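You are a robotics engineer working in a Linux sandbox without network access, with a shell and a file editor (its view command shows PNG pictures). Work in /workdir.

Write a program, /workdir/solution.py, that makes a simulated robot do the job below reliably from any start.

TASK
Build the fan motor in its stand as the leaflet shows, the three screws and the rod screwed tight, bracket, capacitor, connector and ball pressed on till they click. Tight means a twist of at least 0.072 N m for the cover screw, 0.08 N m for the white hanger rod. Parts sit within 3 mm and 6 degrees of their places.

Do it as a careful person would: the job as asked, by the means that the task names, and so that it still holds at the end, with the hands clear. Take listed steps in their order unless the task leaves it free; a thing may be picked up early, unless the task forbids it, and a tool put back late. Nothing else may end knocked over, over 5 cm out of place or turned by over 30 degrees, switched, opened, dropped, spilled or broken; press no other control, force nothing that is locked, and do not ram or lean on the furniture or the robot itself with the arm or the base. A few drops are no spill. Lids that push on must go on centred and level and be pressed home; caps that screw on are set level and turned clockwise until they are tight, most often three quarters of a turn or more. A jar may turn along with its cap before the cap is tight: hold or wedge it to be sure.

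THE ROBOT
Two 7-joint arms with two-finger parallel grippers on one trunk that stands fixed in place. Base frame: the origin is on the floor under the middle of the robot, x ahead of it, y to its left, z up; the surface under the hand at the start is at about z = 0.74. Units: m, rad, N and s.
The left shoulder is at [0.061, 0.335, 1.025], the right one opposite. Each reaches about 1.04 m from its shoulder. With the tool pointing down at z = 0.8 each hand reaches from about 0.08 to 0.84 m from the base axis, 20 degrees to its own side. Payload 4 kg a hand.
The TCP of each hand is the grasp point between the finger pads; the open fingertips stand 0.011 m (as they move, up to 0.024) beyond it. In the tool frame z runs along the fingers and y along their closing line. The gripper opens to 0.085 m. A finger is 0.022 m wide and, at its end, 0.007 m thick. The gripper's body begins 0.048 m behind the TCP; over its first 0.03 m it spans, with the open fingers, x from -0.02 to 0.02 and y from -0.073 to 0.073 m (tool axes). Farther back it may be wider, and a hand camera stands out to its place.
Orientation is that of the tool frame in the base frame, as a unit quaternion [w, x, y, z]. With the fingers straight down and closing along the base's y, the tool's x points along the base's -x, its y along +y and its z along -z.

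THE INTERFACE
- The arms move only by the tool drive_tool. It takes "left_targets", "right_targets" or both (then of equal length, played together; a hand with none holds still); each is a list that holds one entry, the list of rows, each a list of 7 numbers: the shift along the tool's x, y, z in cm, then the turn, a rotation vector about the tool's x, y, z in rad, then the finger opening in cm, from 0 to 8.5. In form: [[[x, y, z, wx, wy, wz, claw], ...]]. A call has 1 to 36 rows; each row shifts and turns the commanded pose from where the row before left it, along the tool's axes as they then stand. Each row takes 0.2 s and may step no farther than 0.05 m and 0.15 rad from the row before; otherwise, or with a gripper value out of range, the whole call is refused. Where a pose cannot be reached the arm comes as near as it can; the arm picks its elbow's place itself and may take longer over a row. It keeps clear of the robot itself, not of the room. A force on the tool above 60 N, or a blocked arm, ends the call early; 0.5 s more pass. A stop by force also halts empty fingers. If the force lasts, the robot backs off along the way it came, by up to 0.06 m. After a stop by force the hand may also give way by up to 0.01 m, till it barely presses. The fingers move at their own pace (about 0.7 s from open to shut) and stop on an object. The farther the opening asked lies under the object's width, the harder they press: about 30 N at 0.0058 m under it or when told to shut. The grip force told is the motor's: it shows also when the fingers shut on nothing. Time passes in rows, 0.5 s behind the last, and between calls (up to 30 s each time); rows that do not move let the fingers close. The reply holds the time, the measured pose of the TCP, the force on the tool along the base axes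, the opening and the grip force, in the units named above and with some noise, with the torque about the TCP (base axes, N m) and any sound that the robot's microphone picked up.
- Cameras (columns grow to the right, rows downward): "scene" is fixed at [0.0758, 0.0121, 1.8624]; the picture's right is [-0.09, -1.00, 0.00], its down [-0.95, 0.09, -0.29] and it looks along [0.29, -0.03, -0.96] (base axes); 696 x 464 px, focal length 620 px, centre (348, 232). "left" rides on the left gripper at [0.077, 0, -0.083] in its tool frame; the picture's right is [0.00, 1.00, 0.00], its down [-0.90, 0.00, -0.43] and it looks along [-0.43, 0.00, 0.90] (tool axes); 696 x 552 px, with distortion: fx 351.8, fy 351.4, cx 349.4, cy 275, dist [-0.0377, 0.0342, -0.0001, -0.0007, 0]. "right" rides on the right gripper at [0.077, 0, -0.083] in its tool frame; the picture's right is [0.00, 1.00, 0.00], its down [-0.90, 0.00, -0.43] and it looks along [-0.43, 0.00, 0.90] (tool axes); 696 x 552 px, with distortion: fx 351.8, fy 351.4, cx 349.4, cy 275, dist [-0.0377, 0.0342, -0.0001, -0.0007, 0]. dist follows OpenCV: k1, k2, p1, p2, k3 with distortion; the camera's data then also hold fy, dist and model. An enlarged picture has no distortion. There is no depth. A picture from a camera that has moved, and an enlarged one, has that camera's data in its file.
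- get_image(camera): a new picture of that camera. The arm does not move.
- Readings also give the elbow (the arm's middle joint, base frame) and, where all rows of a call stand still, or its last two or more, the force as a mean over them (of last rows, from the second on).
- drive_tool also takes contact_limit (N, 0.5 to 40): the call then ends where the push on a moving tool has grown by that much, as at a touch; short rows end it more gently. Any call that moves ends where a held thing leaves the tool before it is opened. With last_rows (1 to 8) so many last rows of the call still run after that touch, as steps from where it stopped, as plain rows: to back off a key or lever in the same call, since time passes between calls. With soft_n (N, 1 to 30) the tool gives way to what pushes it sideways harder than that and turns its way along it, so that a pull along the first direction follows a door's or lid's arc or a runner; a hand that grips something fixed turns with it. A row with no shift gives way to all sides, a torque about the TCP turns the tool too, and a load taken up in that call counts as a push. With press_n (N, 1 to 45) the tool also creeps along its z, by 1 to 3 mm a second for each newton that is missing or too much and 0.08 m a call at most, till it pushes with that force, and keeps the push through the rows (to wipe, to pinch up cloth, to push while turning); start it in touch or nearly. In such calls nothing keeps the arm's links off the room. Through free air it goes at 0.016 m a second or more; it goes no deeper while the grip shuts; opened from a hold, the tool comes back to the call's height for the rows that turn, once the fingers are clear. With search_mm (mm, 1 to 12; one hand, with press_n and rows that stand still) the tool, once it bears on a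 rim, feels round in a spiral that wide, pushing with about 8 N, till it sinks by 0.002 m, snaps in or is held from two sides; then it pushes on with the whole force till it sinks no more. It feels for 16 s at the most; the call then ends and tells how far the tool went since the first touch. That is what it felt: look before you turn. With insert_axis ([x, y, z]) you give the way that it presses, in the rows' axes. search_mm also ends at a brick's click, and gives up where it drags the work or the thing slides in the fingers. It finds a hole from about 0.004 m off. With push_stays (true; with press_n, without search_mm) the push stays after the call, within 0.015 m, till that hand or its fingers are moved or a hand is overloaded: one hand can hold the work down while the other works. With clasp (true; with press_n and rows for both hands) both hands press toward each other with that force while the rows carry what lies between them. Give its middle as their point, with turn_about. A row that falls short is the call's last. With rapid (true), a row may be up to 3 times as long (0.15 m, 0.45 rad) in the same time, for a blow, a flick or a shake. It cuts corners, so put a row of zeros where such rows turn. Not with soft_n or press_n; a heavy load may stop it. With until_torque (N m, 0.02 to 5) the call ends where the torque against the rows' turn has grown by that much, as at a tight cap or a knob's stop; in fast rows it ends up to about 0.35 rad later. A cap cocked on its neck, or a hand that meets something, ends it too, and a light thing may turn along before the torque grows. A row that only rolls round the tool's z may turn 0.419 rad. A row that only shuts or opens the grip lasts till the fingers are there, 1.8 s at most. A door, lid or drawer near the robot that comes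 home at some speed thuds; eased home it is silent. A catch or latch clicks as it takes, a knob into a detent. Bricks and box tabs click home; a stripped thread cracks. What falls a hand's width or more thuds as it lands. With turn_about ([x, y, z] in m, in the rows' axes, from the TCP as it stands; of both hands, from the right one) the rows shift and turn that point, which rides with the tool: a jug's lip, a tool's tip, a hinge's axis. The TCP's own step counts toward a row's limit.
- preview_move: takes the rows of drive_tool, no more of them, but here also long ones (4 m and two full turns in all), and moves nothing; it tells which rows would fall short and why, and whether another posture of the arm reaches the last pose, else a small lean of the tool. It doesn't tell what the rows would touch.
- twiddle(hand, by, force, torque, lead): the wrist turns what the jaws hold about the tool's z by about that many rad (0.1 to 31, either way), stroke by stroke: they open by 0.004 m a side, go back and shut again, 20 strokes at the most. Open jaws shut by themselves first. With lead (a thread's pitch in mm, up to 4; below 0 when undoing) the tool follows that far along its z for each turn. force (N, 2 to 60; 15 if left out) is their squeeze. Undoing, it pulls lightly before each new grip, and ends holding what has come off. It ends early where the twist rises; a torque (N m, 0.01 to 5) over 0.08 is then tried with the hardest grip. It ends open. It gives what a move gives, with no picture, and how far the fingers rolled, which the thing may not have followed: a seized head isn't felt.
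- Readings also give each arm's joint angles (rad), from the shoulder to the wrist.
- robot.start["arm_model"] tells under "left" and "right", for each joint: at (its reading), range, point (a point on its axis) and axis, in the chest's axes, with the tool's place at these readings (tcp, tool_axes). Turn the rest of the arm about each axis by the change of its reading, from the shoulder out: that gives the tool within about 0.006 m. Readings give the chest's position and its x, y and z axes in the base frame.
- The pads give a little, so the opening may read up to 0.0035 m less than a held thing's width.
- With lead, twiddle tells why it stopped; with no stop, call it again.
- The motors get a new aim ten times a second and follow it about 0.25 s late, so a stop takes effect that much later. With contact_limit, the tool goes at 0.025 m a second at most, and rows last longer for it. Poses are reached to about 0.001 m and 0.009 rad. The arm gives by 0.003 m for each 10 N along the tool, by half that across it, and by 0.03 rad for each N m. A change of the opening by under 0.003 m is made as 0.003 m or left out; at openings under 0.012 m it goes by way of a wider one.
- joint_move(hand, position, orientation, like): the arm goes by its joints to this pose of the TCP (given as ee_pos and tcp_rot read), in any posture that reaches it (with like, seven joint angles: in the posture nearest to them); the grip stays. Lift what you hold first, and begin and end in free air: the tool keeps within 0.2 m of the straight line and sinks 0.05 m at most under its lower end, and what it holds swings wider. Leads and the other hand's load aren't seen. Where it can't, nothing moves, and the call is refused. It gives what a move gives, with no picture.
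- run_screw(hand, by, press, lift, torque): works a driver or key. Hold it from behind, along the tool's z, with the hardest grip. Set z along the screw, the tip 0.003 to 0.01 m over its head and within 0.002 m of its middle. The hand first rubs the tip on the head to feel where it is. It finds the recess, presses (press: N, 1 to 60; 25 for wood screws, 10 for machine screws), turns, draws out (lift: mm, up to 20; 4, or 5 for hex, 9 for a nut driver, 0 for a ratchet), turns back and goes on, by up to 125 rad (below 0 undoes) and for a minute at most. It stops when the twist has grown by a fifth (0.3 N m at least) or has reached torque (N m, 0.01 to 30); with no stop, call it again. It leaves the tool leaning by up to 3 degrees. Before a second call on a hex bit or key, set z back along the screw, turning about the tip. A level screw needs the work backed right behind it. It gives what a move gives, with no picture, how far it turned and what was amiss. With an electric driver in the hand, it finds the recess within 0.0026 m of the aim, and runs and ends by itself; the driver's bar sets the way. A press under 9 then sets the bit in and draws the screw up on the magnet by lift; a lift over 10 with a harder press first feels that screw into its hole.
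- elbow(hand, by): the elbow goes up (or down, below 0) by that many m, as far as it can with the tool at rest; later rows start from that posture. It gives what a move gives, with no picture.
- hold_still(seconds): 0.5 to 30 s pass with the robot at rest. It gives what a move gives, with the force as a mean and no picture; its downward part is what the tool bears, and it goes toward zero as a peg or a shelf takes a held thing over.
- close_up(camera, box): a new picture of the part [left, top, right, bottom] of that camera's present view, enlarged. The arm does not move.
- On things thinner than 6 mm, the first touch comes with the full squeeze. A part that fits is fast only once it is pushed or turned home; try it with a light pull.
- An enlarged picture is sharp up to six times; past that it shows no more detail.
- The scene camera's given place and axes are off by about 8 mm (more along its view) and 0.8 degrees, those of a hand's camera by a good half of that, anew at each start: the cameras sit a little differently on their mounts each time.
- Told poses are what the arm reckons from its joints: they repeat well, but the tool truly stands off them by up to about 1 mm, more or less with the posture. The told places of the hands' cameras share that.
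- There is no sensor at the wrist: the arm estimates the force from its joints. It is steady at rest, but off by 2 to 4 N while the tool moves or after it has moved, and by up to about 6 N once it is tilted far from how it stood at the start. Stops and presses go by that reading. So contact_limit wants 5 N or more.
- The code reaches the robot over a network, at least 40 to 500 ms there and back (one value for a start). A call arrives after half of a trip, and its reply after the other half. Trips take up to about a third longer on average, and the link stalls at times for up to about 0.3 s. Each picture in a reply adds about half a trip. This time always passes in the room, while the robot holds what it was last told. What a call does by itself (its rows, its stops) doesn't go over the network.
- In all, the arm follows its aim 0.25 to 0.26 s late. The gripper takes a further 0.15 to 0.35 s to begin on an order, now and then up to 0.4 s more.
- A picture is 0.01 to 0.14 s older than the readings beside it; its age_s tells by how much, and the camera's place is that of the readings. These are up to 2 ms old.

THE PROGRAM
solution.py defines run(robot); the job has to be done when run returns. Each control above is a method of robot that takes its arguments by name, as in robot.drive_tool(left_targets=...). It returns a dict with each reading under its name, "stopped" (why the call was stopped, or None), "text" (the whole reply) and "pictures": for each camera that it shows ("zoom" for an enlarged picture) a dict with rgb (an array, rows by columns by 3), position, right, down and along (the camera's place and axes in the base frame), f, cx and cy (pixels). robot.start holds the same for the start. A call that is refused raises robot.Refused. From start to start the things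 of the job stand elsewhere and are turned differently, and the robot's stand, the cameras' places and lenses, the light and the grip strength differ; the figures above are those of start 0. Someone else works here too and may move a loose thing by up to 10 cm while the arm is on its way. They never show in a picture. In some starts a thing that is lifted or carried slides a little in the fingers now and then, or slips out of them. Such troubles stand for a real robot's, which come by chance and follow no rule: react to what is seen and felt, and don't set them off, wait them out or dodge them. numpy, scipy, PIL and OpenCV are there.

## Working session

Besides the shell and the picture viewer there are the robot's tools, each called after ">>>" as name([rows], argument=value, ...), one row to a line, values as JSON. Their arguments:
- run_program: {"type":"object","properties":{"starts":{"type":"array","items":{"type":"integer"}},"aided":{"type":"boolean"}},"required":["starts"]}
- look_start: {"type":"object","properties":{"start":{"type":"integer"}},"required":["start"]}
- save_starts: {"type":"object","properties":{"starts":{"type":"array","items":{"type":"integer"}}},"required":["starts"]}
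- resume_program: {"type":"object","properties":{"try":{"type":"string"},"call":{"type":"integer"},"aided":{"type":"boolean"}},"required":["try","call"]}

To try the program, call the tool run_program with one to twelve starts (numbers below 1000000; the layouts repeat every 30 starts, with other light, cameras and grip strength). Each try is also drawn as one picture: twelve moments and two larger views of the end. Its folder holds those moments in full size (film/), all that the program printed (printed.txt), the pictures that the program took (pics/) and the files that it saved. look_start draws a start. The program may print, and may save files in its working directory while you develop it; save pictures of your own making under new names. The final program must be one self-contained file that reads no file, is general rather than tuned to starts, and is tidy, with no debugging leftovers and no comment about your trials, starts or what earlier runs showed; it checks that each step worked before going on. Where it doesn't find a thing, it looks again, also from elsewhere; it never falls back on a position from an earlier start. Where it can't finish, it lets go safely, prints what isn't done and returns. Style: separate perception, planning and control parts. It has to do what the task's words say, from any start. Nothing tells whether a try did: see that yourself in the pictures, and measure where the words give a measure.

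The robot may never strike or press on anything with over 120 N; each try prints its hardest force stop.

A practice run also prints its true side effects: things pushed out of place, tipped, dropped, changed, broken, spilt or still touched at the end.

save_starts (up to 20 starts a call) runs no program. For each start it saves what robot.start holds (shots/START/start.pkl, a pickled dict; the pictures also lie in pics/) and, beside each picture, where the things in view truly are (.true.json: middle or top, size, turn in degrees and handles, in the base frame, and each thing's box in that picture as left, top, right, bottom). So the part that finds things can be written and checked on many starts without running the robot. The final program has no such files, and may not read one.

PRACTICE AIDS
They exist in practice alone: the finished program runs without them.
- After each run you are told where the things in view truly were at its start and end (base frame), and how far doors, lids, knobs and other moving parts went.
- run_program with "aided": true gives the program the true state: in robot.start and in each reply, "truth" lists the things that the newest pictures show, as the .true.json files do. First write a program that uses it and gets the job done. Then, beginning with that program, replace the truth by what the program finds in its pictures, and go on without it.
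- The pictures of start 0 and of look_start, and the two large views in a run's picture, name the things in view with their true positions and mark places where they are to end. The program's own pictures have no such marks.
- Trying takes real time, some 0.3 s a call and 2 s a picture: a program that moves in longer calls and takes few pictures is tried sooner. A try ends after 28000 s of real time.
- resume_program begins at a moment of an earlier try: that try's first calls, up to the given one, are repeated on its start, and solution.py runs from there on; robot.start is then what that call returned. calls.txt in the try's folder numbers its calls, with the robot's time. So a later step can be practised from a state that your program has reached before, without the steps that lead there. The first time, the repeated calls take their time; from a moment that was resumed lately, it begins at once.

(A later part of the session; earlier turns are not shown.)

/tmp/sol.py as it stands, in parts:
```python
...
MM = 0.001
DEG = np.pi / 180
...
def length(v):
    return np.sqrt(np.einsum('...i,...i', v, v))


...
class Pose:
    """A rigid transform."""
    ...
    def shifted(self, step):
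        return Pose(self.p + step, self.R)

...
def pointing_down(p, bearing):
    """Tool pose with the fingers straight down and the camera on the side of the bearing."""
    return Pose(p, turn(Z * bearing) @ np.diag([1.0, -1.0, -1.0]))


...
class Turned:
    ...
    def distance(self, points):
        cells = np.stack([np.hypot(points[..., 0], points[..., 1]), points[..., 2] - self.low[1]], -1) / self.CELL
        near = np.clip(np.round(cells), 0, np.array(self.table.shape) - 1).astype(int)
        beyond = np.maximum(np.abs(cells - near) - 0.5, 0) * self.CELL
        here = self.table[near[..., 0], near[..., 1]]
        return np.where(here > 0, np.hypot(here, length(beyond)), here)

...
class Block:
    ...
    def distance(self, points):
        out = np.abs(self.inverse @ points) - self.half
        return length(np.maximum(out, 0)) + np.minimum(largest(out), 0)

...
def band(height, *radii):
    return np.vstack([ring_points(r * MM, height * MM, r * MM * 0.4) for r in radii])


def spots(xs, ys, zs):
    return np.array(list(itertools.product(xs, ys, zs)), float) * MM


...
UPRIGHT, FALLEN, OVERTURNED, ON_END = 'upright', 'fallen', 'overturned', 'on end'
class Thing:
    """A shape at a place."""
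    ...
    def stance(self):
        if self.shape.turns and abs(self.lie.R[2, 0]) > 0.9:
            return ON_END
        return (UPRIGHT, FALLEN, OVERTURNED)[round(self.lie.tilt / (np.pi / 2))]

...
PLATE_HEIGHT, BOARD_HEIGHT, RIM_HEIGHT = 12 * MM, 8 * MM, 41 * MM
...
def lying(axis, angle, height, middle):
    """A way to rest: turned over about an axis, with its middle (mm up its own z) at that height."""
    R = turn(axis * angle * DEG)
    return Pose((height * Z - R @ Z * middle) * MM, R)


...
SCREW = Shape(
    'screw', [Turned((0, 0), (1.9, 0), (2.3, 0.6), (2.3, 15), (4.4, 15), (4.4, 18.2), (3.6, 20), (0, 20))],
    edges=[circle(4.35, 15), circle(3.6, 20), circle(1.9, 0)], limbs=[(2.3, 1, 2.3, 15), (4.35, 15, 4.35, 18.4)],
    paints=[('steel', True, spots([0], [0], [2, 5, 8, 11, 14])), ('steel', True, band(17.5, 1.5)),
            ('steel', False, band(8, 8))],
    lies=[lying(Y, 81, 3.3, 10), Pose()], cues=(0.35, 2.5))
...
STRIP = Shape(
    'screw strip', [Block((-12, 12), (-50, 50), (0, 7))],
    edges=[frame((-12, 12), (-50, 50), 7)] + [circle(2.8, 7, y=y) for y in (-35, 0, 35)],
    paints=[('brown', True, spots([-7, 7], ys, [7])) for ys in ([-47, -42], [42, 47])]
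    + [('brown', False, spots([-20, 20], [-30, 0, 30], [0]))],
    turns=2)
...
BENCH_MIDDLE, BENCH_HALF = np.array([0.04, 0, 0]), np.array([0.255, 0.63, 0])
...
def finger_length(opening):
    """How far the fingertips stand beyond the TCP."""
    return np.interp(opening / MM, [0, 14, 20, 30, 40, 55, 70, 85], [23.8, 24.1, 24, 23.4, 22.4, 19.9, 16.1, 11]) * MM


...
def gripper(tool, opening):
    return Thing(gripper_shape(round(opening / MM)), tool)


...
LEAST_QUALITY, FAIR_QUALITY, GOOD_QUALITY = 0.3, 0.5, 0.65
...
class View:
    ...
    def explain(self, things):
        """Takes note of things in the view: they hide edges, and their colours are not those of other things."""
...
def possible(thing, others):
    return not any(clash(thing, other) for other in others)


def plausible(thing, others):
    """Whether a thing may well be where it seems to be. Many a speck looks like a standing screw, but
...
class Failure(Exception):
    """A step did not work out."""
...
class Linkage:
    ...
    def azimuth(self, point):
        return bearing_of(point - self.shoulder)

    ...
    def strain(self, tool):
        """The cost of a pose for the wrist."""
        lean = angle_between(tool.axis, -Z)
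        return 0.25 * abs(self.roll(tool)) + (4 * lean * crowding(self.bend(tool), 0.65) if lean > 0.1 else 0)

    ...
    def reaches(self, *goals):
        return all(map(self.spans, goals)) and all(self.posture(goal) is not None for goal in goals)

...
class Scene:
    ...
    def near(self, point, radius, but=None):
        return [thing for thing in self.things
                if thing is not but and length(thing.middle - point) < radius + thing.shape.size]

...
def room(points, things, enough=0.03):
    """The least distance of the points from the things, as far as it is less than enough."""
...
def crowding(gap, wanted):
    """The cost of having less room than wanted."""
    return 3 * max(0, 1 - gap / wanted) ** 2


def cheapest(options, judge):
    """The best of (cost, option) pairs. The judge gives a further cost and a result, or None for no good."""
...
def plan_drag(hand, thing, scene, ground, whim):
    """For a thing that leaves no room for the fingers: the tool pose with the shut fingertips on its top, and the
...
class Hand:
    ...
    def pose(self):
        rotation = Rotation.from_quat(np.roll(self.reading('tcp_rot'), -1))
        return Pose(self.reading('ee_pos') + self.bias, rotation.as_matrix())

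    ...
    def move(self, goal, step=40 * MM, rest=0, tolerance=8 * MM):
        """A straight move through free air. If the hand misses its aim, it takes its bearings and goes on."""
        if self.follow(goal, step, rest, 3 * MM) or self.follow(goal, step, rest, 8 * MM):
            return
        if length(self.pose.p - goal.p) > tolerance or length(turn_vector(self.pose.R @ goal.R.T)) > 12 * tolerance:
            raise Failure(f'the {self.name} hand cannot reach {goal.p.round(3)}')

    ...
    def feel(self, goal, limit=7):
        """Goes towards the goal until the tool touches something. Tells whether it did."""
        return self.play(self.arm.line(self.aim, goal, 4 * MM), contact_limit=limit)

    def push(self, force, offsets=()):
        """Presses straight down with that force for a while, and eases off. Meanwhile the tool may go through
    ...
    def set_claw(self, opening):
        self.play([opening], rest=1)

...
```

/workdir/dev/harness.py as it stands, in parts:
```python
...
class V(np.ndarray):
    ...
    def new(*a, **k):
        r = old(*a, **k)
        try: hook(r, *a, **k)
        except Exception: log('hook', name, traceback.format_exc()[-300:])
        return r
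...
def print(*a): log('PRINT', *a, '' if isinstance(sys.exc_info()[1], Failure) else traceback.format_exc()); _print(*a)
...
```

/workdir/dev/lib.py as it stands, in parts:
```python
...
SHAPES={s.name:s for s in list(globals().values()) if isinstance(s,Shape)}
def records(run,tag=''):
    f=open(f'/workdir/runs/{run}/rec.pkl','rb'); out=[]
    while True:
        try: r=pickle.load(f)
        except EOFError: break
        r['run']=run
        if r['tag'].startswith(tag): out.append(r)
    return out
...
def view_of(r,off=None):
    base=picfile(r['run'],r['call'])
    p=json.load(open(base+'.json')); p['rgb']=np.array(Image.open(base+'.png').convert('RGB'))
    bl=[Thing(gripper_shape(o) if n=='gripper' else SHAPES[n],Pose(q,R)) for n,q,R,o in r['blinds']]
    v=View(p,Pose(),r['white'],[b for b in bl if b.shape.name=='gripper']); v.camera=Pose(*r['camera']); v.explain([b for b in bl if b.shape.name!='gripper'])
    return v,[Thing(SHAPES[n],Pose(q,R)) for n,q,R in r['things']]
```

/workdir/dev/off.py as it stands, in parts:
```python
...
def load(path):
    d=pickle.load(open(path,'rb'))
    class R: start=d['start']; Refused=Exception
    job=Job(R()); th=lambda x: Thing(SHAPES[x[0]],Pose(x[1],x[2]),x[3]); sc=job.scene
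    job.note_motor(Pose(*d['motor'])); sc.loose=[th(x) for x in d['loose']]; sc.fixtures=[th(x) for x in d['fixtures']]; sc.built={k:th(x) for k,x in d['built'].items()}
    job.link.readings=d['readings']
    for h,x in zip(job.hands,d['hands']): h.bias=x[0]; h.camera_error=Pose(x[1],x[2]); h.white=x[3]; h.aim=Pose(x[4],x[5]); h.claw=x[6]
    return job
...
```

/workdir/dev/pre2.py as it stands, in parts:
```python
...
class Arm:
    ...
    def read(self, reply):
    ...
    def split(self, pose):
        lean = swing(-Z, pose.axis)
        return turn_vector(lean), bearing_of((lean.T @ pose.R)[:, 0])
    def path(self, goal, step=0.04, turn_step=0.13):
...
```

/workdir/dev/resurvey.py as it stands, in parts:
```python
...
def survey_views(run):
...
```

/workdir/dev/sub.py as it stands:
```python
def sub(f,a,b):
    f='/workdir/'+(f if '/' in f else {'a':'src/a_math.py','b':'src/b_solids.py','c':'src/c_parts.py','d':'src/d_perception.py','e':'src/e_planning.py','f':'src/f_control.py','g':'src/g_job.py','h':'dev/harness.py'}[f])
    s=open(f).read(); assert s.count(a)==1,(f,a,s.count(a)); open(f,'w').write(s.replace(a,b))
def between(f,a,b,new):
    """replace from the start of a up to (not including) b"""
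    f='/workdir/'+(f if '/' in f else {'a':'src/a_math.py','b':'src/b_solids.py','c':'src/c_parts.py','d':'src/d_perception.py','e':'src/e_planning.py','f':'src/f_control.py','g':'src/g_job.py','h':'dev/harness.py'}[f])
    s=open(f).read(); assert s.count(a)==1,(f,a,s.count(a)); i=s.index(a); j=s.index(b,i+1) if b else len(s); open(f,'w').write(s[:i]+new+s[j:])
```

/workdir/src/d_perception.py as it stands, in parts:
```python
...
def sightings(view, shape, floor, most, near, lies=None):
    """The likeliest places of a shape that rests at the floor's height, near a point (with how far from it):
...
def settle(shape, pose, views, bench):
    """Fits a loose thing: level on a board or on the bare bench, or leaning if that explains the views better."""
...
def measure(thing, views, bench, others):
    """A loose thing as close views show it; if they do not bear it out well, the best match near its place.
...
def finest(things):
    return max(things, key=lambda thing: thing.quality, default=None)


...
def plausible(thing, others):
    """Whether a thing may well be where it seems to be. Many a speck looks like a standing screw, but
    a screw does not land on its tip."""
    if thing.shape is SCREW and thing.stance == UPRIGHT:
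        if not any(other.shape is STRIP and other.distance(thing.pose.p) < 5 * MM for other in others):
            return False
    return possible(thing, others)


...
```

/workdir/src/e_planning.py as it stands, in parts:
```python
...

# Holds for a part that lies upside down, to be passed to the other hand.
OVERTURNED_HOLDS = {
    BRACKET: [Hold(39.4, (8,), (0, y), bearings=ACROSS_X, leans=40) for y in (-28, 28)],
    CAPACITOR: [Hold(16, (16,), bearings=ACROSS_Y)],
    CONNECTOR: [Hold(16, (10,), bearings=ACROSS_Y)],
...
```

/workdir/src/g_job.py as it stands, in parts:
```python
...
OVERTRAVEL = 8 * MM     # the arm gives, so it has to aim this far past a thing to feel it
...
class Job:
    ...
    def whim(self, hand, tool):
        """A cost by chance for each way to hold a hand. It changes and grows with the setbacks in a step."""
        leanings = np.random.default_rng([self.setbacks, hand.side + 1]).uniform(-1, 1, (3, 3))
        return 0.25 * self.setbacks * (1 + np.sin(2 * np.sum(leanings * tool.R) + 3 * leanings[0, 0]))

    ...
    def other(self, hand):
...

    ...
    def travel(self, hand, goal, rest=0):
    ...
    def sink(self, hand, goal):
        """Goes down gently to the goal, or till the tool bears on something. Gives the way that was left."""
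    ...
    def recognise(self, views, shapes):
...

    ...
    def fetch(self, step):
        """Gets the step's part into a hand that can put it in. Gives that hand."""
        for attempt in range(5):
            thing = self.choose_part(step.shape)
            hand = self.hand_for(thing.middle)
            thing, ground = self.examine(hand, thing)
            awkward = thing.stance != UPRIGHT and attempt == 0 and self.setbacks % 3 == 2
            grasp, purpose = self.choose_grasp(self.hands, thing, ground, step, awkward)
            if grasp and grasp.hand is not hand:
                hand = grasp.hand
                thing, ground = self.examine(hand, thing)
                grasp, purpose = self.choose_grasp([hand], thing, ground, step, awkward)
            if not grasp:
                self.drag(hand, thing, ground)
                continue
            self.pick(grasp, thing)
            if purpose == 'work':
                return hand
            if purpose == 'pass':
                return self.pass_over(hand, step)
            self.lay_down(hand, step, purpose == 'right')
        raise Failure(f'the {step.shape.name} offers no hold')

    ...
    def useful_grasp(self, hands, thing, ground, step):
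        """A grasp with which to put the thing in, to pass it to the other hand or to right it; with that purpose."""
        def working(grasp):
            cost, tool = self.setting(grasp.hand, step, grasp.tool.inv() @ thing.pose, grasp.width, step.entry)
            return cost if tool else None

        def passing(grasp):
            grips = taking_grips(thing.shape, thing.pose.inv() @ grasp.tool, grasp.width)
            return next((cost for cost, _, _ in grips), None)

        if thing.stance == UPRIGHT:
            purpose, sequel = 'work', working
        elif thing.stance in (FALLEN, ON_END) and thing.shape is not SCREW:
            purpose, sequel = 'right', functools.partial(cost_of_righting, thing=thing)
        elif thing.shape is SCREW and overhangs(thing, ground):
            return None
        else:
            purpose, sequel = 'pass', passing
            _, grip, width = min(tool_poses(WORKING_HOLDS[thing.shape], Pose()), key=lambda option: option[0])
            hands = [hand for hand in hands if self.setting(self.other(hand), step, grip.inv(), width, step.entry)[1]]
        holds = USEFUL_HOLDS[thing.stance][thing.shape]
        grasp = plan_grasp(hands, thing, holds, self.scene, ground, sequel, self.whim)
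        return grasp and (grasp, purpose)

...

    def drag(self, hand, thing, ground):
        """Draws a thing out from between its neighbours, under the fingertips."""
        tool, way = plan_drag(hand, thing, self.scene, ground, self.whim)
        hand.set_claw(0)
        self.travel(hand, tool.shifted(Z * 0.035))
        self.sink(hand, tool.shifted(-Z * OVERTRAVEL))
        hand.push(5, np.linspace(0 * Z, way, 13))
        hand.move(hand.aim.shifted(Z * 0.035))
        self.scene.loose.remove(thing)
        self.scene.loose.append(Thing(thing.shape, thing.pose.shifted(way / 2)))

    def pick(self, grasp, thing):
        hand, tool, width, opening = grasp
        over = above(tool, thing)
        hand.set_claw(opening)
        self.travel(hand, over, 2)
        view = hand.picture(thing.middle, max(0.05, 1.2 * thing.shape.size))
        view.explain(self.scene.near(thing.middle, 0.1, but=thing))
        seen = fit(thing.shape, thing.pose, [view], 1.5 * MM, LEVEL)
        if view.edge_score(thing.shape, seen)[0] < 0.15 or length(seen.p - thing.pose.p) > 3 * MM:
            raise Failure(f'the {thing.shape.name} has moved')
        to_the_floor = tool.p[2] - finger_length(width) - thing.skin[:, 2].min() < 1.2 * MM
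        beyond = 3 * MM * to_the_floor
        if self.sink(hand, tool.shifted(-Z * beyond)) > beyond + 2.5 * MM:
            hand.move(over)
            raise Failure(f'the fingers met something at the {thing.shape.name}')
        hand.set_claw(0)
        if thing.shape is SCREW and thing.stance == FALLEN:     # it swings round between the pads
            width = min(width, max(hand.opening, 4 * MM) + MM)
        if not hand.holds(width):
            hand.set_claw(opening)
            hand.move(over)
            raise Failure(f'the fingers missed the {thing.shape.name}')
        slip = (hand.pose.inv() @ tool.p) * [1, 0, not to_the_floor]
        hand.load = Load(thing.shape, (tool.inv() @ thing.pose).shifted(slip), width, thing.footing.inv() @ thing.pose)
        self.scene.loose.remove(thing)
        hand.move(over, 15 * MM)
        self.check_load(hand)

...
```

```bash
cd /workdir; cat dev/lib.py dev/off.py dev/resurvey.py dev/exset.py | cut -c1-260; sed -n '/^def taking_grips/,/^def plan_laying/p' src/e_planning.py; grep -n "_QUALITY =" -A1 src/d_perception.py; sed -n '/^STRIP/,/^$/p' src/c_parts.py; python3 dev/raw.py 044_start211 1145 1170 3 0.6 | tail -1
```

```text
import glob,pickle,sys,time
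for f in sorted(glob.glob('/workdir/src/[a-e]_*.py')): exec(compile(open(f).read(),f,'exec'))
sys.path.insert(0,'/workdir/dev')
from show import montage
np.set_printoptions(precision=2,suppress=True,linewidth=170)
def draw(v,shape,pose,im=None,col=(0,0,255),crop=None,txt=''):
    im=np.ascontiguousarray(v.rgb[:,:,::-1]).astype(np.uint8) if im is None else im
    P,_=v.outline(shape,pose)
    for u in v.project(P): cv2.circle(im,(int(u[0]*16),int(u[1]*16)),16,col,-1,cv2.LINE_AA,4)
    if crop:
        c=v.project(pose@shape.middle); h=max(40,shape.size*crop/v.pixel_size(pose.p))
        s=200/h; im=cv2.warpAffine(im,np.array([[s,0,200-s*c[0]],[0,s,200-s*c[1]]]),(400,400))
    cv2.putText(im,txt,(4,20),0,0.6,(0,255,255),2)
    return im
def datasets():
    return {int(g.split('start')[1].split('/')[0]):pickle.load(open(g,'rb')) for g in sorted(glob.glob('/workdir/runs/02[01]_*/data.pkl'))}
CAL=pickle.load(open('/workdir/dev/cal.pkl','rb')) if glob.glob('/workdir/dev/cal.pkl') else {}
NAMES={'ball bearing':BEARING,'rotor ring':RING,'wound stator':STATOR,'brass spacer':SPACER,'upper motor cover':UPPER_COVER,'black collar':COLLAR,'white bell cover':BELL,'cover screw':SCREW,'clip bracket':BRACKET,'black box capacitor':CAPACITOR,'blue connector
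def cams(s,d):
    out={}
    for h in ('left','right'):
        e=Pose(*CAL[s,h]); v=View(d['cal'+h+'0'],e)
        w=np.median(sample(v.rgb,v.project(d['org']+[.0178,.007,.781]+band(0,65.5))[None])[0],0); out[h]=(e,w/w[1])
    return out
def bbox_mid(t):
    P=t.pose@t.shape.skin; return t.middle
import json
from PIL import Image
SHAPES={s.name:s for s in list(globals().values()) if isinstance(s,Shape)}
def records(run,tag=''):
    f=open(f'/workdir/runs/{run}/rec.pkl','rb'); out=[]
    while True:
        try: r=pickle.load(f)
        except EOFError: break
        r['run']=run
        if r['tag'].startswith(tag): out.append(r)
    return out
@functools.lru_cache(None)
def picfiles(run):
    calls=[int(l.split()[0]) for l in open(f'/workdir/runs/{run}/calls.txt') if 'close_up' in l]
    fs=sorted(glob.glob(f'/workdir/runs/{run}/pics/*_zoom.json'),key=lambda f:int(f.split('/')[-1].split('_')[0]))
    return dict(zip(calls[::-1],[f[:-5] for f in fs[::-1]]))
def picfile(run,call): return picfiles(run)[call]
def view_of(r,off=None):
    base=picfile(r['run'],r['call'])
    p=json.load(open(base+'.json')); p['rgb']=np.array(Image.open(base+'.png').convert('RGB'))
    bl=[Thing(gripper_shape(o) if n=='gripper' else SHAPES[n],Pose(q,R)) for n,q,R,o in r['blinds']]
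    v=View(p,Pose(),r['white'],[b for b in bl if b.shape.name=='gripper']); v.camera=Pose(*r['camera']); v.explain([b for b in bl if b.shape.name!='gripper'])
    return v,[Thing(SHAPES[n],Pose(q,R)) for n,q,R in r['things']]
# offline job from a saved state
exec(open('/workdir/dev/lib.py').read())
for f in sorted(glob.glob('/workdir/src/[f-z]_*.py')): exec(compile(open(f).read(),f,'exec'))
def load(path):
    d=pickle.load(open(path,'rb'))
    class R: start=d['start']; Refused=Exception
    job=Job(R()); th=lambda x: Thing(SHAPES[x[0]],Pose(x[1],x[2]),x[3]); sc=job.scene
    job.note_motor(Pose(*d['motor'])); sc.loose=[th(x) for x in d['loose']]; sc.fixtures=[th(x) for x in d['fixtures']]; sc.built={k:th(x) for k,x in d['built'].items()}
    job.link.readings=d['readings']
    for h,x in zip(job.hands,d['hands']): h.bias=x[0]; h.camera_error=Pose(x[1],x[2]); h.white=x[3]; h.aim=Pose(x[4],x[5]); h.claw=x[6]
    return job
from jl import joints as _joints
@functools.lru_cache(None)
def _J(run): return list(_joints(run))
def job_at(run,call):
    st=[f for f in sorted(glob.glob(f'/workdir/runs/{run}/state_*.pkl')) if int(f[-8:-4])<=call] or sorted(glob.glob(f'/workdir/runs/{run}/state_*.pkl'))[:1]
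    return load(st[-1])
def raw_view(run,call,job):
    base=picfile(run,call); p=json.load(open(base+'.json')); p['rgb']=np.array(Image.open(base+'.png').convert('RGB'))
    job.link.readings=[r for c,n,k,r in _J(run) if c<call and 'left_ee_pos' in r][-1]
    h=min(job.hands,key=lambda h: length((h.pose@CAMERA_ON_TOOL).p-p['position']))
    p['position']=np.array(p['position'])+h.bias
    return View(p,h.camera_error,h.white,[h.body])
exec(open('/workdir/dev/lib.py').read())
def survey_views(run):
    st=sorted(glob.glob(f'/workdir/runs/{run}/state_*.pkl'))[0]; d=pickle.load(open(st,'rb')); n=d['calls']
    calls=[int(l.split()[0]) for l in open(f'/workdir/runs/{run}/calls.txt') if 'close_up' in l and int(l.split()[0])<=n][-8:]
    V=[]
    for k,c in enumerate(calls):
        h=d['hands'][1 if k<4 else 0]; base=picfile(run,c)
        p=json.load(open(base+'.json')); p['rgb']=np.array(Image.open(base+'.png').convert('RGB')); p['position']=np.array(p['position'])+h[0]
        v=View(p,Pose(h[1],h[2]),h[3]); v.hands=[gripper(v.told@CAMERA_ON_TOOL.inv(),0.06)]; V.append(v)
    return V,d
if __name__=='__main__':
    import cProfile,pstats
    V,d=survey_views(sys.argv[1]); motor=Pose(*d['motor'])
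    shapes=[s.shape for s in leaflet_steps()]+[STRIP,DRIVER]
    pr=cProfile.Profile(); pr.enable(); t=time.process_time()
    r=recognise(V,shapes,motor.p[2]-RIM_HEIGHT,[Thing(LOWER_COVER,motor)])
    pr.disable(); print(time.process_time()-t)
    print(' '.join('%s %.2f %d,%d;'%(t.shape.name,t.quality,*(t.middle[:2]*1e3)) for t in r))
    pstats.Stats(pr).sort_stats('cumtime').print_stats(22)
    montage([functools.reduce(lambda im,t:draw(v,t.shape,t.pose,im),r,None) for v in (v.explain([]) or v for v in V[:4])],2,'/tmp/m.png',1400)
    import resource; print('rss MB',resource.getrusage(resource.RUSAGE_SELF).ru_maxrss/1e3, V[0].rgb.shape)
exec(open('/workdir/dev/lib.py').read())
def cases(names=None):
    out=[]
    for run in sorted(glob.glob('/workdir/runs/0[23][0-9]_*')):
        run=run.split('/')[-1]
        if run<'029' or run[:3] in ('033','034','035') or not glob.glob(f'/workdir/runs/{run}/rec.pkl'): continue
        R=records(run,'examine'); st=sorted(glob.glob(f'/workdir/runs/{run}/state_*.pkl'))
        if not st: continue
        bench=pickle.load(open(st[0],'rb'))['motor'][0][2]-RIM_HEIGHT
        for a,b in zip(R[::2],R[1::2]):
            name=a['things'][0][0]
            if names and name not in names: continue
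            mid=Thing(SHAPES[name],Pose(*a['things'][0][1:])).middle
            c=[o for o in a['truth'] or [] if name.split()[-1] in o['name']]
            if not c or mid[2]>0.82: continue
            out.append((a,b,min(c,key=lambda o:np.linalg.norm(o['centre']-mid)),bench))
    return out
def taking_grips(shape, giving, width):
    """The best grips with which a second hand can take a part from a hand that has that pose in the part's frame:
    cost, tool pose in that frame, and width. It had best close across the fingers of the first, and not face it."""
    fingers = gripper(giving, width + 8 * MM)
    footing = upright((0, 0, 0), 0 if shape.turns else bearing_of(giving.R[:, 1]))
    grips = [(cost + 3 * abs(grip.R[:, 1] @ giving.R[:, 1]) + 3 * max(-grip.axis @ giving.axis, 0), grip, width)
             for cost, grip, width in tool_poses(WORKING_HOLDS[shape], footing)
             if angle_between(grip.axis, giving.axis) < 152 * DEG]
    return (grip for grip in sorted(grips, key=lambda grip: grip[0])
            if room(gripper(grip[1], grip[2] + 10 * MM).skin, [fingers], MM) >= 0)


def plan_meeting(giver, taker, scene, fits, whim):
    """The pose in which one hand shows the top of a part to the other, each leaning to its own side; the
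    taker's pose in the part's frame, and the width that it takes."""
    shape, giving, things = giver.load.shape, giver.load.pose.inv(), scene.things
    grips = itertools.islice((grip for grip in taking_grips(shape, giving, giver.load.width) if fits(*grip[1:])), 4)

    def judge(option):
        spot, towards, tilt, grip, width = option
        across, down = unit(giving.axis - grip.axis), unit(giving.axis + grip.axis)
        R = leaning(pointing_down(spot, towards), towards, tilt, spot).R @ [across, np.cross(down, across), down]
        part = Pose(spot - R @ shape.middle, R)
        showing, taking = part @ giving, part @ grip
        giver_way, taker_way = (showing, showing @ Pose(-Z * 0.05)), (taking, *backed_off(taking))
        giver_way, taker_way = ([*way, way[-1].shifted(Z * 0.04)] for way in (giver_way, taker_way))
        if not (all(map(giver.arm.spans, giver_way)) and all(map(taker.arm.spans, taker_way))):
            return None
        outline = np.vstack([gripper(showing, giver.load.width + 8 * MM).skin, gripper(taking, width + 10 * MM).skin])
        gap = room(outline, things, 0.04)
        if gap < 0.02 or outline[:, 2].min() < scene.bench + 0.04:
            return None
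        if not (giver.arm.reaches(*giver_way) and taker.arm.reaches(*taker_way)):
            return None
        strain = giver.arm.strain(showing) + taker.arm.strain(taking)
        return crowding(gap, 0.04) + strain + whim(giver, showing), (showing, grip, width)

    places = [scene.motor.p + [x, y, z] for x in (-0.1, -0.03, 0.04) for y in (-0.3, -0.2, -0.13, 0.13, 0.2)
              for z in (0.04, 0.08, 0.13, 0.18)]
    options = [(cost + 12 * (spot[2] - scene.bench) + 3 * abs(spot[1]) + abs(swerve) + 2 * abs(tilt)
                + 2 * (abs(spot[1] - scene.motor.p[1]) < 0.15),
                (spot, taker.side * np.pi / 2 + swerve, tilt, grip, width))
               for cost, grip, width in grips
               for spot in places for swerve in (0, -0.4, 0.4) for tilt in (0, -0.17, 0.17)]
    return cheapest(options, judge)[1]


def backed_off(taking):
    """Two poses from which the taker looks at a part that is shown to it; it goes in from the second."""
    return taking @ Pose([-0.05, 0, -0.06]), taking @ Pose([0, 0, -0.035])


# How fingertips push on a part in the motor: their opening and the height of the part's top, in mm.
PUSHES = {BEARING: (18, 11), STATOR: (0, 104), SPACER: (17.5, 10), UPPER_COVER: (26, 36.6), SCREW: (0, 20),
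          COLLAR: (17.5, 18), BRACKET: (25, 3), CAPACITOR: (0, 26), CONNECTOR: (0, 18), ROD: (0, 118), BALL: (20, 22)}


def stirring(radius, centre=0 * Z):
    """Offsets for going once round a small circle."""
    return [centre, *(centre + radius * heading(k * np.pi / 4) for k in range(10)), centre]


def plan_push(hands, step, scene):
    """The hand that sets its fingertips on a seated part, its pose there, its opening and the rise it starts from."""
    opening, top = np.array(PUSHES[step.shape]) * MM
    carried = pointing_down(Z * (top + finger_length(opening)), np.pi / 2).inv()
    rise = depth_of(step) + 6 * MM
    for hand in hands:
        tool = plan_setting(hand.arm, carried, opening, scene.built[step.name].pose, scene.things, rise, MM, 0)[1]
        if tool:
            return hand, tool, opening, rise
    raise Failure(f'the {step.name} is out of reach')


def plan_squaring(hands, cover):
    """The hand that pinches an ear of the lower cover, and its pose there: with the fingertips just under the joint."""
    def judge(option):
        hand, tool = option
        return (0, option) if hand.arm.reaches(tool, tool.shifted(Z * 0.035)) else None

    places = [(cover @ (heading(angle) * 80.5 * MM + Z * (finger_length(EAR_WIDTH) - 3.5 * MM)), cover.yaw + angle)
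              for angle in EAR_ANGLES]
    options = [(2 * rank + hand.arm.strain(tool) + length(hand.arm.wrist(tool)), (hand, tool))
               for rank, hand in enumerate(hands) for tool in itertools.starmap(pointing_down, places)]
    plan = cheapest(options, judge)[1]
    if not plan:
        raise Failure('the ears of the cover are out of reach')
    return plan


SCREW_PITCH, ROD_PITCH = 0.8 * MM, 1.5 * MM
WRIST_ROLL = 2.8


def plan_screw_strokes(hands, screw, motor):
    """The hand that turns a screw, how far beside its TCP it holds the head, and the bearings between which
    it turns. In long strokes the head is held near the pads' edge, so that they stay clear of the cover's dome."""
    def judge(option):
        hand, offset, middle = option
        roll = hand.arm.roll(screw_tool(screw, offset, middle, 0))
        first, last = middle + min(np.pi / 2, WRIST_ROLL - roll), middle - min(np.pi / 2, WRIST_ROLL + roll)
        if not hand.arm.reaches(*(screw_tool(screw, offset, b, 0.025) for b in (first, middle, last))):
            return None
        return last - first + np.pi, (hand, offset, first, middle, last)

    outward = bearing_of(screw.p - motor.p)
    plan = cheapest([(0.5 * rank + length(screw.p - hand.arm.shoulder), (hand, offset, middle))
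                     for rank, hand in enumerate(hands)
                     for offset, middle in ((-6.5 * MM, outward), (6.5 * MM, outward + np.pi))], judge)[1]
    if not plan:
        raise Failure('the screw is out of reach')
    return plan


def screw_tool(screw, offset, bearing, lift):
    """The tool pose with its fingertips that far above the underside of a seated screw's head."""
    return pointing_down(screw.p - heading(bearing) * offset + Z * (15 * MM + finger_length(9 * MM) + lift), bearing)


def plan_rod_turning(hands, rod, bracket, things):
    """The hand that turns the rod with its pose, and the hand that holds the bracket's end with its pose."""
    def judge(option):
        turner, holder, tilt, flip = option
        turning = pointing_down(rod.p + Z * 0.108, turner.arm.azimuth(rod.p))
        contact, towards = np.array([0, holder.side * 28, 6]) * MM, holder.side * np.pi / 2
        holding = bracket @ leaning(pointing_down(contact + Z * 16 * MM, towards + flip), towards, tilt, contact)
        waiting = holding @ Pose(-Z * 0.05)
        gap = room(np.vstack([gripper(pose, 56 * MM).skin for pose in (holding, waiting)]), things, 5 * MM)
        if gap < 2 * MM or not (turner.arm.reaches(turning.shifted(Z * 0.04)) and holder.arm.reaches(holding, waiting)):
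            return None
        return crowding(gap, 5 * MM), (turner, turning, holder, holding)

    options = [(4 * length(rod.p - turner.arm.shoulder) + flip / 2 + abs(tilt - 60) * DEG,
                (turner, holder, tilt * DEG, flip))
               for turner, holder in (hands, hands[::-1]) for tilt in (60, 50, 70) for flip in (0, np.pi)]
    plan = cheapest(options, judge)[1]
    if not plan:
        raise Failure('the rod is out of reach')
    return plan


# A step of the leaflet. The part is set on its mate, at that offset (mm), and enters at the height of the mouth.
# It counts as in when it stops within the entry above its seat; from within the drop it slides in by itself.
Step = namedtuple('Step', 'name shape mate offset mouth entry drop finish')


def leaflet_steps():
    holes = [EAR_RADIUS / MM * heading(angle) for angle in EAR_ANGLES]
    screws = [Step(f'screw {number}', SCREW, 'upper cover', (x, y, -4.7), 10.3, 7.5, 7.5, 'tighten screw')
              for number, (x, y, _) in enumerate(holes, 1)]
    return [
        Step('lower bearing', BEARING, 'lower cover', (0, 0, -23.5), -16, 6, 6, None),
        Step('rotor ring', RING, 'lower cover', (0, 0, -7), 0, 8, 8, None),
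        Step('stator', STATOR, 'lower bearing', (0, 0, 2.5), 23, 2.5, 2.5, None),
        Step('spacer', SPACER, 'stator', (0, 0, 33), 104, 2.5, 50, None),
        Step('upper bearing', BEARING, 'stator', (0, 0, 43), 104, 2.5, 40, None),
        Step('upper cover', UPPER_COVER, 'lower cover', (0, 0, 0), 72, 2.5, 5, 'square'),
        *screws,
        Step('collar', COLLAR, 'stator', (0, 0, 54), 104, 2, 30, None),
        Step('bracket', BRACKET, 'stator', (0, 0, 72), 104, 4, 12, 'snap'),
        Step('capacitor', CAPACITOR, 'bracket', (0, 26, 3), 9, 4, 4, 'snap'),
        Step('connector', CONNECTOR, 'bracket', (0, -26, 3), 9, 4, 4, 'snap'),
        Step('rod', ROD, 'stator', (0, 0, 87), 104, 12, 12, 'tighten rod'),
        Step('bell', BELL, 'rod', (0, 0, -23), 118, 18, 50, None),
        Step('ball', BALL, 'rod', (0, 0, 100), 118, 6, 6, 'snap'),
    ]


def seat_of(step, scene):
    """Where a part is to end: under the place where it enters its mate, and square with the motor."""
    mate = scene.built[step.mate]
    x, y, z = np.array(step.offset) * MM
    mouth = mate.pose @ np.array([x, y, step.mouth * MM])
    return upright([*mouth[:2], mate.pose.p[2] + z], mate.pose.yaw if mate.shape.turns else scene.motor.yaw)


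def depth_of(step):
    """How far a part goes in."""
    return (step.mouth - step.offset[2]) * MM


def rise_of(step):
    """How far above its seat a part waits, and is looked at, before it goes in."""
    return depth_of(step) + 14 * MM
21:LEAST_QUALITY, FAIR_QUALITY, GOOD_QUALITY = 0.3, 0.5, 0.65
22-
STRIP = Shape(
    'screw strip', [Block((-12, 12), (-50, 50), (0, 7))],
    edges=[frame((-12, 12), (-50, 50), 7)] + [circle(2.8, 7, y=y) for y in (-35, 0, 35)],
    paints=[('brown', True, spots([-7, 7], ys, [7])) for ys in ([-47, -42], [42, 47])]
    + [('brown', False, spots([-20, 20], [-30, 0, 30], [0]))],
    turns=2)

6
```

View /tmp/m.png

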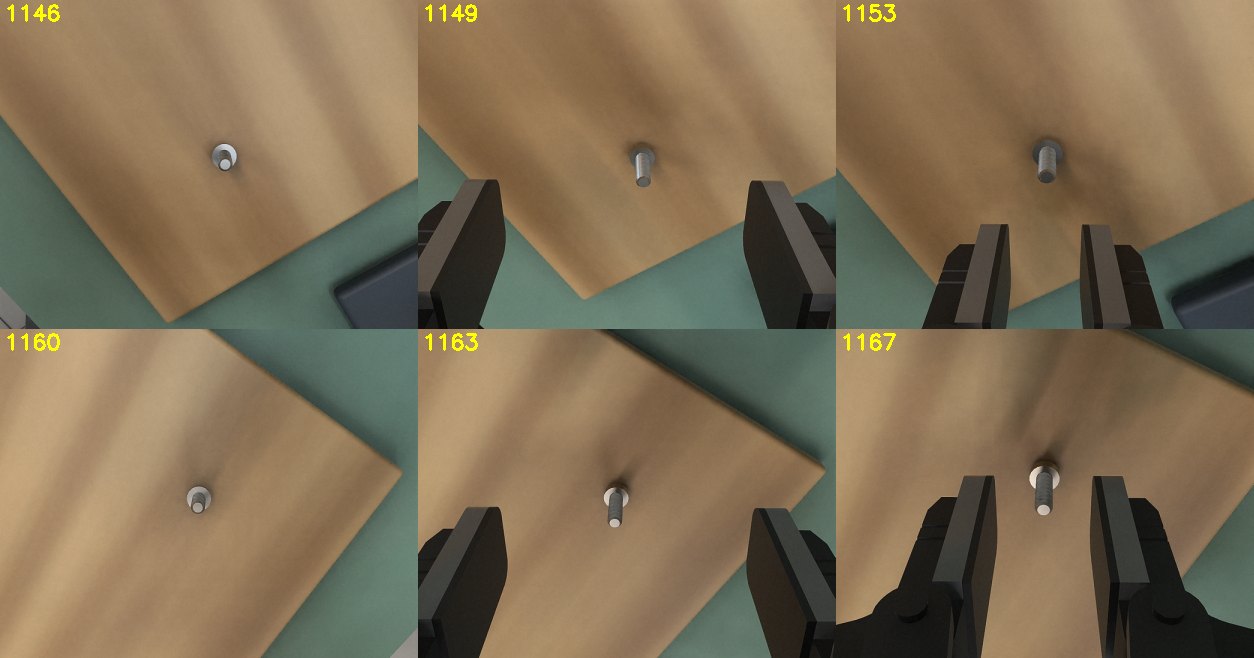

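```bash
cd /workdir; sed -n '/^def cheapest/,/^def [a-z_]*(.*):$/p' src/e_planning.py | head -24; sed -n '/^def crowding/,/^$/p' src/e_planning.py; sed -n '/^def plan_drag/,/^def overhangs/p' src/e_planning.py | tail -22; sed -n '/def paint_score/,/^$/p' src/d_perception.py; cp -r src dev/src_044
python3 - <<'E'
import sys; sys.path.insert(0,'dev')
from sub import sub, between
sub('c','''    lies=[lying(Y, 81, 3.3, 10), Pose()], cues=(0.35, 2.5))''',
'''    underside=[('steel', True, np.vstack([spots([0], [0], [1, 5, 10]), band(15, 3.3)])),
               ('steel', False, band(17, 8.5))],
    lies=[lying(Y, 81, 3.3, 10), Pose(), lying(X, 180, 10, 10)], cues=(0.35, 2.5))''')
E
cat > dev/x_head.py <<'E'
exec(open('/workdir/dev/lib.py').read())
def cases(runs):
    for run in runs:
        R=records(run,'examine'); st=sorted(glob.glob(f'/workdir/runs/{run}/state_*.pkl'))
        if not st: continue
        d=pickle.load(open(st[0],'rb')); bench=d['motor'][0][2]-RIM_HEIGHT
        fix=[Thing(SHAPES[x[0]],Pose(x[1],x[2])) for x in d['fixtures']]
        for a,b in zip(R[::2],R[1::2]):
            if a['things'][0][0]!='screw': continue
            mid=Thing(SCREW,Pose(*a['things'][0][1:])).middle
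            c=[o for o in a['truth'] or [] if 'screw' in o['name'] and 'driver' not in o['name']]
            if c and mid[2]<0.77: yield a,b,min(c,key=lambda o:np.linalg.norm(o['centre']-mid)),bench,fix
runs=sorted(g.split('/')[-1] for p in sys.argv[1:] for g in glob.glob('/workdir/runs/'+p))
for a,b,t,bench,fix in cases(runs):
    (v,(old,)),(w,_)=view_of(a),view_of(b)
    V=[v,w]; new=measure(old,V,bench,fix)
    head=finest(s for s in (settle(SCREW,p,V,bench) for x in V for p in sightings(x,SCREW,bench+BOARD_HEIGHT,2,(old.middle,.03),SCREW.lies[2:])))
    print(a['run'],a['at'],'true',t['tilt'],'new',new and (new.stance,round(new.quality,2),np.round((new.middle-t['centre'])*1e3)),'head',head and round(head.quality,2),flush=True)
E
timeout 500 python3 dev/x_head.py 044_start211 044_start21[357]
```

```text
def cheapest(options, judge):
    """The best of (cost, option) pairs. The judge gives a further cost and a result, or None for no good."""
    least, best = np.inf, None
    for cost, option in sorted(options, key=lambda pair: pair[0]):
        if cost >= least - 0.1:
            break
        verdict = judge(option)
        if verdict and cost + verdict[0] < least:
            least, best = cost + verdict[0], verdict[1]
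    return least, best


def route(arm, start, goal, outline, things, floor):
def crowding(gap, wanted):
    """The cost of having less room than wanted."""
    return 3 * max(0, 1 - gap / wanted) ** 2

        tool, way = option
        outline = gripper(tool, 0).skin
        gap = room(np.vstack([outline + way * share for share in (0, 0.5, 1)]), others, 6 * MM)
        if gap < MM or ground.distance(outline + way).min() < 3 * MM:
            return None
        if not hand.arm.reaches(tool, tool.shifted(way + Z * 0.04)):
            return None
        return crowding(gap, 6 * MM), option

    ways = [(cost_of(way) + 2 * whim(hand, upright(Z, bearing_of(way))), way)
            for way in 0.035 * unit(ring_points(1, 0, 0.4))]
    tools = [pointing_down(top, hand.arm.azimuth(top) + roll) @ Pose([x * MM, y * MM, 0])
             for roll in np.arange(-90, 91, 15) * DEG for x in (0, -8, 8) for y in (0, -5, 5)]
    tools = [(hand.arm.strain(tool) + 100 * length(tool.p - top), tool) for tool in tools
             if room(gripper(tool, 0).skin, others, 2 * MM) > MM]
    plan = cheapest([(cost + further, (tool, way)) for cost, way in ways for further, tool in tools], judge)[1]
    if not plan:
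        raise Failure(f'there is no room for the fingers at the {thing.shape.name}')
    return plan


def overhangs(screw, ground):
    def paint_score(self, shape, pose, shifts=np.zeros((1, 3))):
        """How well the colours agree with a thing at each of the shifts, from 0 to 1."""
        scores = []
        for name, shows, points in shape.coat(pose):
            pixels = self.project_shifted(pose @ points, shifts)
            share = sample(self.colour(name), pixels)
            scores.append(((share if shows else 1 - share) * self.inside(pixels)).mean(1))
        return np.prod(scores, axis=0) ** (2 / max(len(scores), 2))

044_start211 291 true 81 new ('fallen', np.float64(0.7), array([-1., -0., -0.])) head 0.29
044_start211 442 true 81 new ('fallen', np.float64(0.67), array([-0.,  1.,  1.])) head 0.18
044_start211 598 true 81 new ('fallen', np.float64(0.62), array([-1.,  1.,  1.])) head 0.23
044_start211 606 true 81 new ('fallen', np.float64(0.57), array([-2.,  2.,  1.])) head 0.18
044_start211 898 true 180 new ('overturned', np.float64(0.74), array([-0.,  2.,  0.])) head 0.74
044_start211 1105 true 180 new ('overturned', np.float64(0.72), array([-0.,  2.,  0.])) head 0.72
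044_start211 1120 true 180 new ('overturned', np.float64(0.71), array([-1.,  1.,  1.])) head 0.71
044_start211 1129 true 180 new ('overturned', np.float64(0.73), array([0., 1., 0.])) head 0.73
044_start211 1149 true 180 new ('overturned', np.float64(0.7), array([-1.,  0.,  0.])) head 0.7
044_start211 1163 true 180 new ('overturned', np.float64(0.74), array([-1.,  0.,  0.])) head 0.74
044_start211 1337 true 180 new ('overturned', np.float64(0.73), array([-1.,  1.,  1.])) head 0.73
044_start211 1352 true 180 new ('overturned', np.float64(0.78), array([-0.,  1.,  1.])) head 0.78
044_start213 285 true 0 new ('upright', np.float64(0.65), array([-1.,  0.,  0.])) head 0.48
044_start213 413 true 0 new ('upright', np.float64(0.67), array([-1.,  0.,  0.])) head 0.47
044_start213 569 true 81 new ('fallen', np.float64(0.64), array([-0.,  1.,  1.])) head 0.28
044_start215 286 true 0 new ('upright', np.float64(0.65), array([-0., -1.,  0.])) head 0.49
044_start215 420 true 0 new ('upright', np.float64(0.7), array([ 0., -1.,  0.])) head 0.5
044_start215 550 true 81 new ('fallen', np.float64(0.64), array([-1.,  0.,  1.])) head 0.17
044_start215 571 true 81 new ('fallen', np.float64(0.6), array([-0., -0.,  1.])) head 0.14
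044_start217 297 true 0 new ('upright', np.float64(0.71), array([-1.,  1.,  1.])) head 0.49
044_start217 305 true 0 new ('upright', np.float64(0.68), array([-1.,  1.,  1.])) head 0.5
044_start217 435 true 81 new ('fallen', np.float64(0.66), array([-1.,  1.,  1.])) head 0.22
044_start217 601 true 81 new ('fallen', np.float64(0.65), array([-1.,  2.,  1.])) head 0.21
```

```bash
cd /workdir; python3 - <<'E'
import sys; sys.path.insert(0,'dev')
from sub import sub, between
sub('d','''    """Whether a thing may well be where it seems to be. Many a speck looks like a standing screw, but
    a screw does not land on its tip."""
    if thing.shape is SCREW and thing.stance == UPRIGHT:
        if not any(other.shape is STRIP and other.distance(thing.pose.p) < 5 * MM for other in others):
            return False
    return possible(thing, others)
''','''    """Whether a thing may well be where it seems to be. Many a speck looks like a standing screw, but a screw
    stands on its tip only in the strip, and on its head only elsewhere, and that seldom."""
    if thing.shape is SCREW and thing.stance != FALLEN:
        foot = min(thing.pose.p, thing.pose @ (2 * SCREW.middle), key=lambda end: end[2])
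        in_strip = any(other.shape is STRIP and other.distance(foot) < 5 * MM for other in others)
        if in_strip != (thing.stance == UPRIGHT) or not (in_strip or thing.quality > FAIR_QUALITY):
            return False
    return possible(thing, others)
''')
sub('e','''OVERTURNED_HOLDS = {
''','''OVERTURNED_HOLDS = {
    SCREW: [],
''')
sub('e','''# Holds for a part that lies upside down, to be passed to the other hand.''','''# Holds for a part that lies upside down, to be passed to the other hand. A screw has to be tipped over first.''')
sub('e','''def overhangs(screw, ground):''','''def plan_tipping(hand, screw, scene, whim):
    """For a screw that stands on its head: the two ends of a stroke in which the shut fingertips tip it over."""
    others = scene.near(screw.middle, 0.2, but=screw)

    def judge(stroke):
        gap = room(np.vstack([gripper(tool, 0).skin for tool in stroke]), others, 0.03)
        if gap < MM or not hand.arm.reaches(*stroke, stroke[0].shifted(Z * 0.035)):
            return None
        return crowding(gap, 0.03), stroke

    tools = [pointing_down(screw.middle + Z * (3 * MM + finger_length(0)), hand.arm.azimuth(screw.middle) + roll)
             for roll in np.arange(-90, 91, 15) * DEG]
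    strokes = [[tool @ Pose(Y * side * way * MM) for way in (-17, 7)] for tool in tools for side in (-1, 1)]
    stroke = cheapest([(hand.arm.strain(start) + whim(hand, start) + 20 * length(end.p - scene.motor.p), (start, end))
                       for start, end in strokes], judge)[1]
    if not stroke:
        raise Failure('there is no room to tip the screw over')
    return stroke


def overhangs(screw, ground):''')
sub('g','''            if not grasp:
                self.drag(hand, thing, ground)
                continue
''','''            if not grasp:
                self.dislodge(hand, thing, ground)
                continue
''')
sub('g','''        elif thing.shape is SCREW and overhangs(thing, ground):''','''        elif thing.stance == FALLEN and overhangs(thing, ground):''')
between('g','''    def drag(self, hand, thing, ground):''','''    def pick(self, grasp, thing):''','''    def dislodge(self, hand, thing, ground):
        """Moves a thing that offers no hold with the shut fingertips."""
        hand.set_claw(0)
        on_its_head = thing.shape is SCREW and thing.stance == OVERTURNED
        way = self.tip_over(hand, thing) if on_its_head else self.drag(hand, thing, ground)
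        hand.move(hand.aim.shifted(Z * 0.035))
        self.scene.loose.remove(thing)
        self.scene.loose.append(Thing(thing.shape, thing.pose.shifted(way / 2)))

    def drag(self, hand, thing, ground):
        """Draws a thing out from between its neighbours, under the fingertips. Gives the way that they went."""
        tool, way = plan_drag(hand, thing, self.scene, ground, self.whim)
        self.travel(hand, tool.shifted(Z * 0.035))
        self.sink(hand, tool.shifted(-Z * OVERTRAVEL))
        hand.push(5, np.linspace(0 * Z, way, 13))
        return way

    def tip_over(self, hand, screw):
        """Lays a screw that stands on its head on its side. Gives the way that the fingertips went."""
        start, end = plan_tipping(hand, screw, self.scene, self.whim)
        self.travel(hand, start.shifted(Z * 0.035))
        self.sink(hand, start)
        hand.feel(end)
        return end.p - start.p

''')
E
sed -n '/def dislodge/,/def pick/p' src/g_job.py | tail -8
cat > dev/x_head2.py <<'E'
exec(open('/workdir/dev/lib.py').read())
import importlib.util
exec(open('/workdir/dev/resurvey.py').read().split("if __name__")[0].split('\n',1)[1])
for run in sorted(g.split('/')[-1] for p in sys.argv[1:] for g in glob.glob('/workdir/runs/'+p)):
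    V,d=survey_views(run); motor=Pose(*d['motor']); th=lambda x: Thing(SHAPES[x[0]],Pose(x[1],x[2]),x[3])
    others=[th(x) for x in d['loose']+d['fixtures']+list(d['built'].values()) if x[0]!='screw']; old=[th(x) for x in d['loose'] if x[0]=='screw']
    new=recognise(V,[SCREW]*3,motor,others); bench=motor.p[2]-RIM_HEIGHT
    for v in V: v.explain(others+new)
    heads=[settle(SCREW,p,[v],bench) for v in V for p in sightings(v,SCREW,bench+BOARD_HEIGHT,3,(motor.p+BENCH_MIDDLE,BENCH_HALF),SCREW.lies[2:]) if plausible(Thing(SCREW,p),others+new)]
    print(run,[(t.stance[0],round(float(t.quality),2),round(min(length(t.middle-o.middle) for o in old)*1e3)) for t in new],'false heads',[(round(float(t.quality),2),*np.round(t.middle[:2]*1e3).tolist()) for t in sorted(heads,key=lambda t:-t.quality)[:2]],flush=True)
E
(OMP_NUM_THREADS=1 timeout 280 python3 dev/x_head2.py '044_*' > /tmp/a.txt 2>&1 &  OMP_NUM_THREADS=1 timeout 280 python3 dev/x_head2.py '041_*' > /tmp/b.txt 2>&1; wait); cat /tmp/a.txt /tmp/b.txt
```

```text
        """Lays a screw that stands on its head on its side. Gives the way that the fingertips went."""
        start, end = plan_tipping(hand, screw, self.scene, self.whim)
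        self.travel(hand, start.shifted(Z * 0.035))
        self.sink(hand, start)
        hand.feel(end)
        return end.p - start.p

    def pick(self, grasp, thing):
044_start203 [('f', 0.78, 0), ('u', 0.77, 0), ('f', 0.71, 0)] false heads [(0.21, 683.0, -322.0), (0.18, 684.0, -320.0)]
044_start205 [('u', 0.76, 0), ('f', 0.76, 0), ('f', 0.73, 0)] false heads [(0.2, 246.0, -462.0), (0.2, 691.0, 457.0)]
044_start208 [('u', 0.79, 0), ('f', 0.78, 0), ('f', 0.55, 0)] false heads [(0.27, 617.0, 252.0), (0.21, 663.0, -158.0)]
044_start211 [('f', 0.77, 0), ('f', 0.73, 0), ('f', 0.53, 0)] false heads [(0.23, 350.0, 316.0), (0.23, 786.0, -2.0)]
044_start213 [('u', 0.83, 0), ('f', 0.74, 0), ('u', 0.71, 0)] false heads [(0.33, 473.0, -107.0), (0.21, 793.0, -256.0)]
044_start215 [('u', 0.84, 0), ('u', 0.81, 0), ('f', 0.43, 0)] false heads [(0.29, 297.0, -301.0), (0.28, 301.0, -148.0)]
044_start217 [('u', 0.85, 0), ('f', 0.79, 0), ('f', 0.6, 0)] false heads [(0.25, 475.0, -257.0), (0.23, 713.0, -73.0)]
044_start218 [('u', 0.88, 0), ('f', 0.79, 0), ('f', 0.62, 0)] false heads [(0.32, 360.0, -348.0), (0.27, 615.0, -71.0)]
044_start220 [('u', 0.85, 0), ('f', 0.69, 0), ('f', 0.41, 0)] false heads [(0.28, 559.0, -48.0), (0.21, 352.0, 272.0)]
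044_start42 [('u', 0.85, 0), ('f', 0.71, 0), ('f', 0.64, 0)] false heads [(0.26, 536.0, -256.0), (0.24, 298.0, -339.0)]
044_start51 [('u', 0.83, 0), ('f', 0.79, 0), ('f', 0.76, 0)] false heads [(0.25, 774.0, -214.0), (0.23, 351.0, 196.0)]
044_start98 [('u', 0.9, 0), ('f', 0.76, 0), ('f', 0.64, 0)] false heads [(0.46, 361.0, -349.0), (0.27, 615.0, -71.0)]
041_start151 [('f', 0.77, 0), ('f', 0.64, 0), ('f', 0.62, 0)] false heads [(0.25, 565.0, -223.0), (0.23, 351.0, -226.0)]
041_start152 [('f', 0.66, 0), ('f', 0.64, 0), ('f', 0.6, 0)] false heads [(0.18, 346.0, 269.0), (0.16, 813.0, 406.0)]
041_start154 [('f', 0.72, 0), ('u', 0.5, 0), ('u', 0.42, 0)] false heads [(0.22, 636.0, -313.0), (0.17, 500.0, 388.0)]
041_start156 [('u', 0.81, 0), ('f', 0.78, 0), ('f', 0.69, 0)] false heads [(0.14, 246.0, 139.0), (0.14, 247.0, -158.0)]
041_start157 [('u', 0.86, 0), ('f', 0.82, 0), ('f', 0.73, 0)] false heads [(0.24, 476.0, -258.0), (0.23, 715.0, -73.0)]
041_start158 [('u', 0.84, 0), ('f', 0.77, 0), ('f', 0.61, 0)] false heads [(0.27, 614.0, -71.0), (0.17, 360.0, -349.0)]
041_start160 [('f', 0.69, 0), ('u', 0.59, 0), ('f', 0.41, 0)] false heads [(0.22, 351.0, -262.0), (0.2, 346.0, 274.0)]
041_start164 [('f', 0.73, 0), ('f', 0.68, 0), ('f', 0.53, 0)] false heads [(0.21, 296.0, -148.0), (0.21, 715.0, 209.0)]
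041_start167 [('f', 0.76, 0), ('f', 0.65, 0), ('f', 0.64, 0)] false heads [(0.28, 842.0, -49.0), (0.22, 401.0, -262.0)]
041_start169 [('f', 0.67, 0), ('f', 0.66, 0), ('f', 0.61, 0)] false heads [(0.29, 352.0, -267.0), (0.2, 351.0, 274.0)]
041_start171 [('u', 0.81, 0), ('f', 0.78, 0), ('f', 0.74, 0)] false heads [(0.32, 512.0, -401.0), (0.24, 773.0, -214.0)]
041_start172 [('f', 0.78, 0), ('f', 0.65, 0), ('f', 0.56, 0)] false heads [(0.3, 351.0, -189.0), (0.27, 347.0, -344.0)]
```

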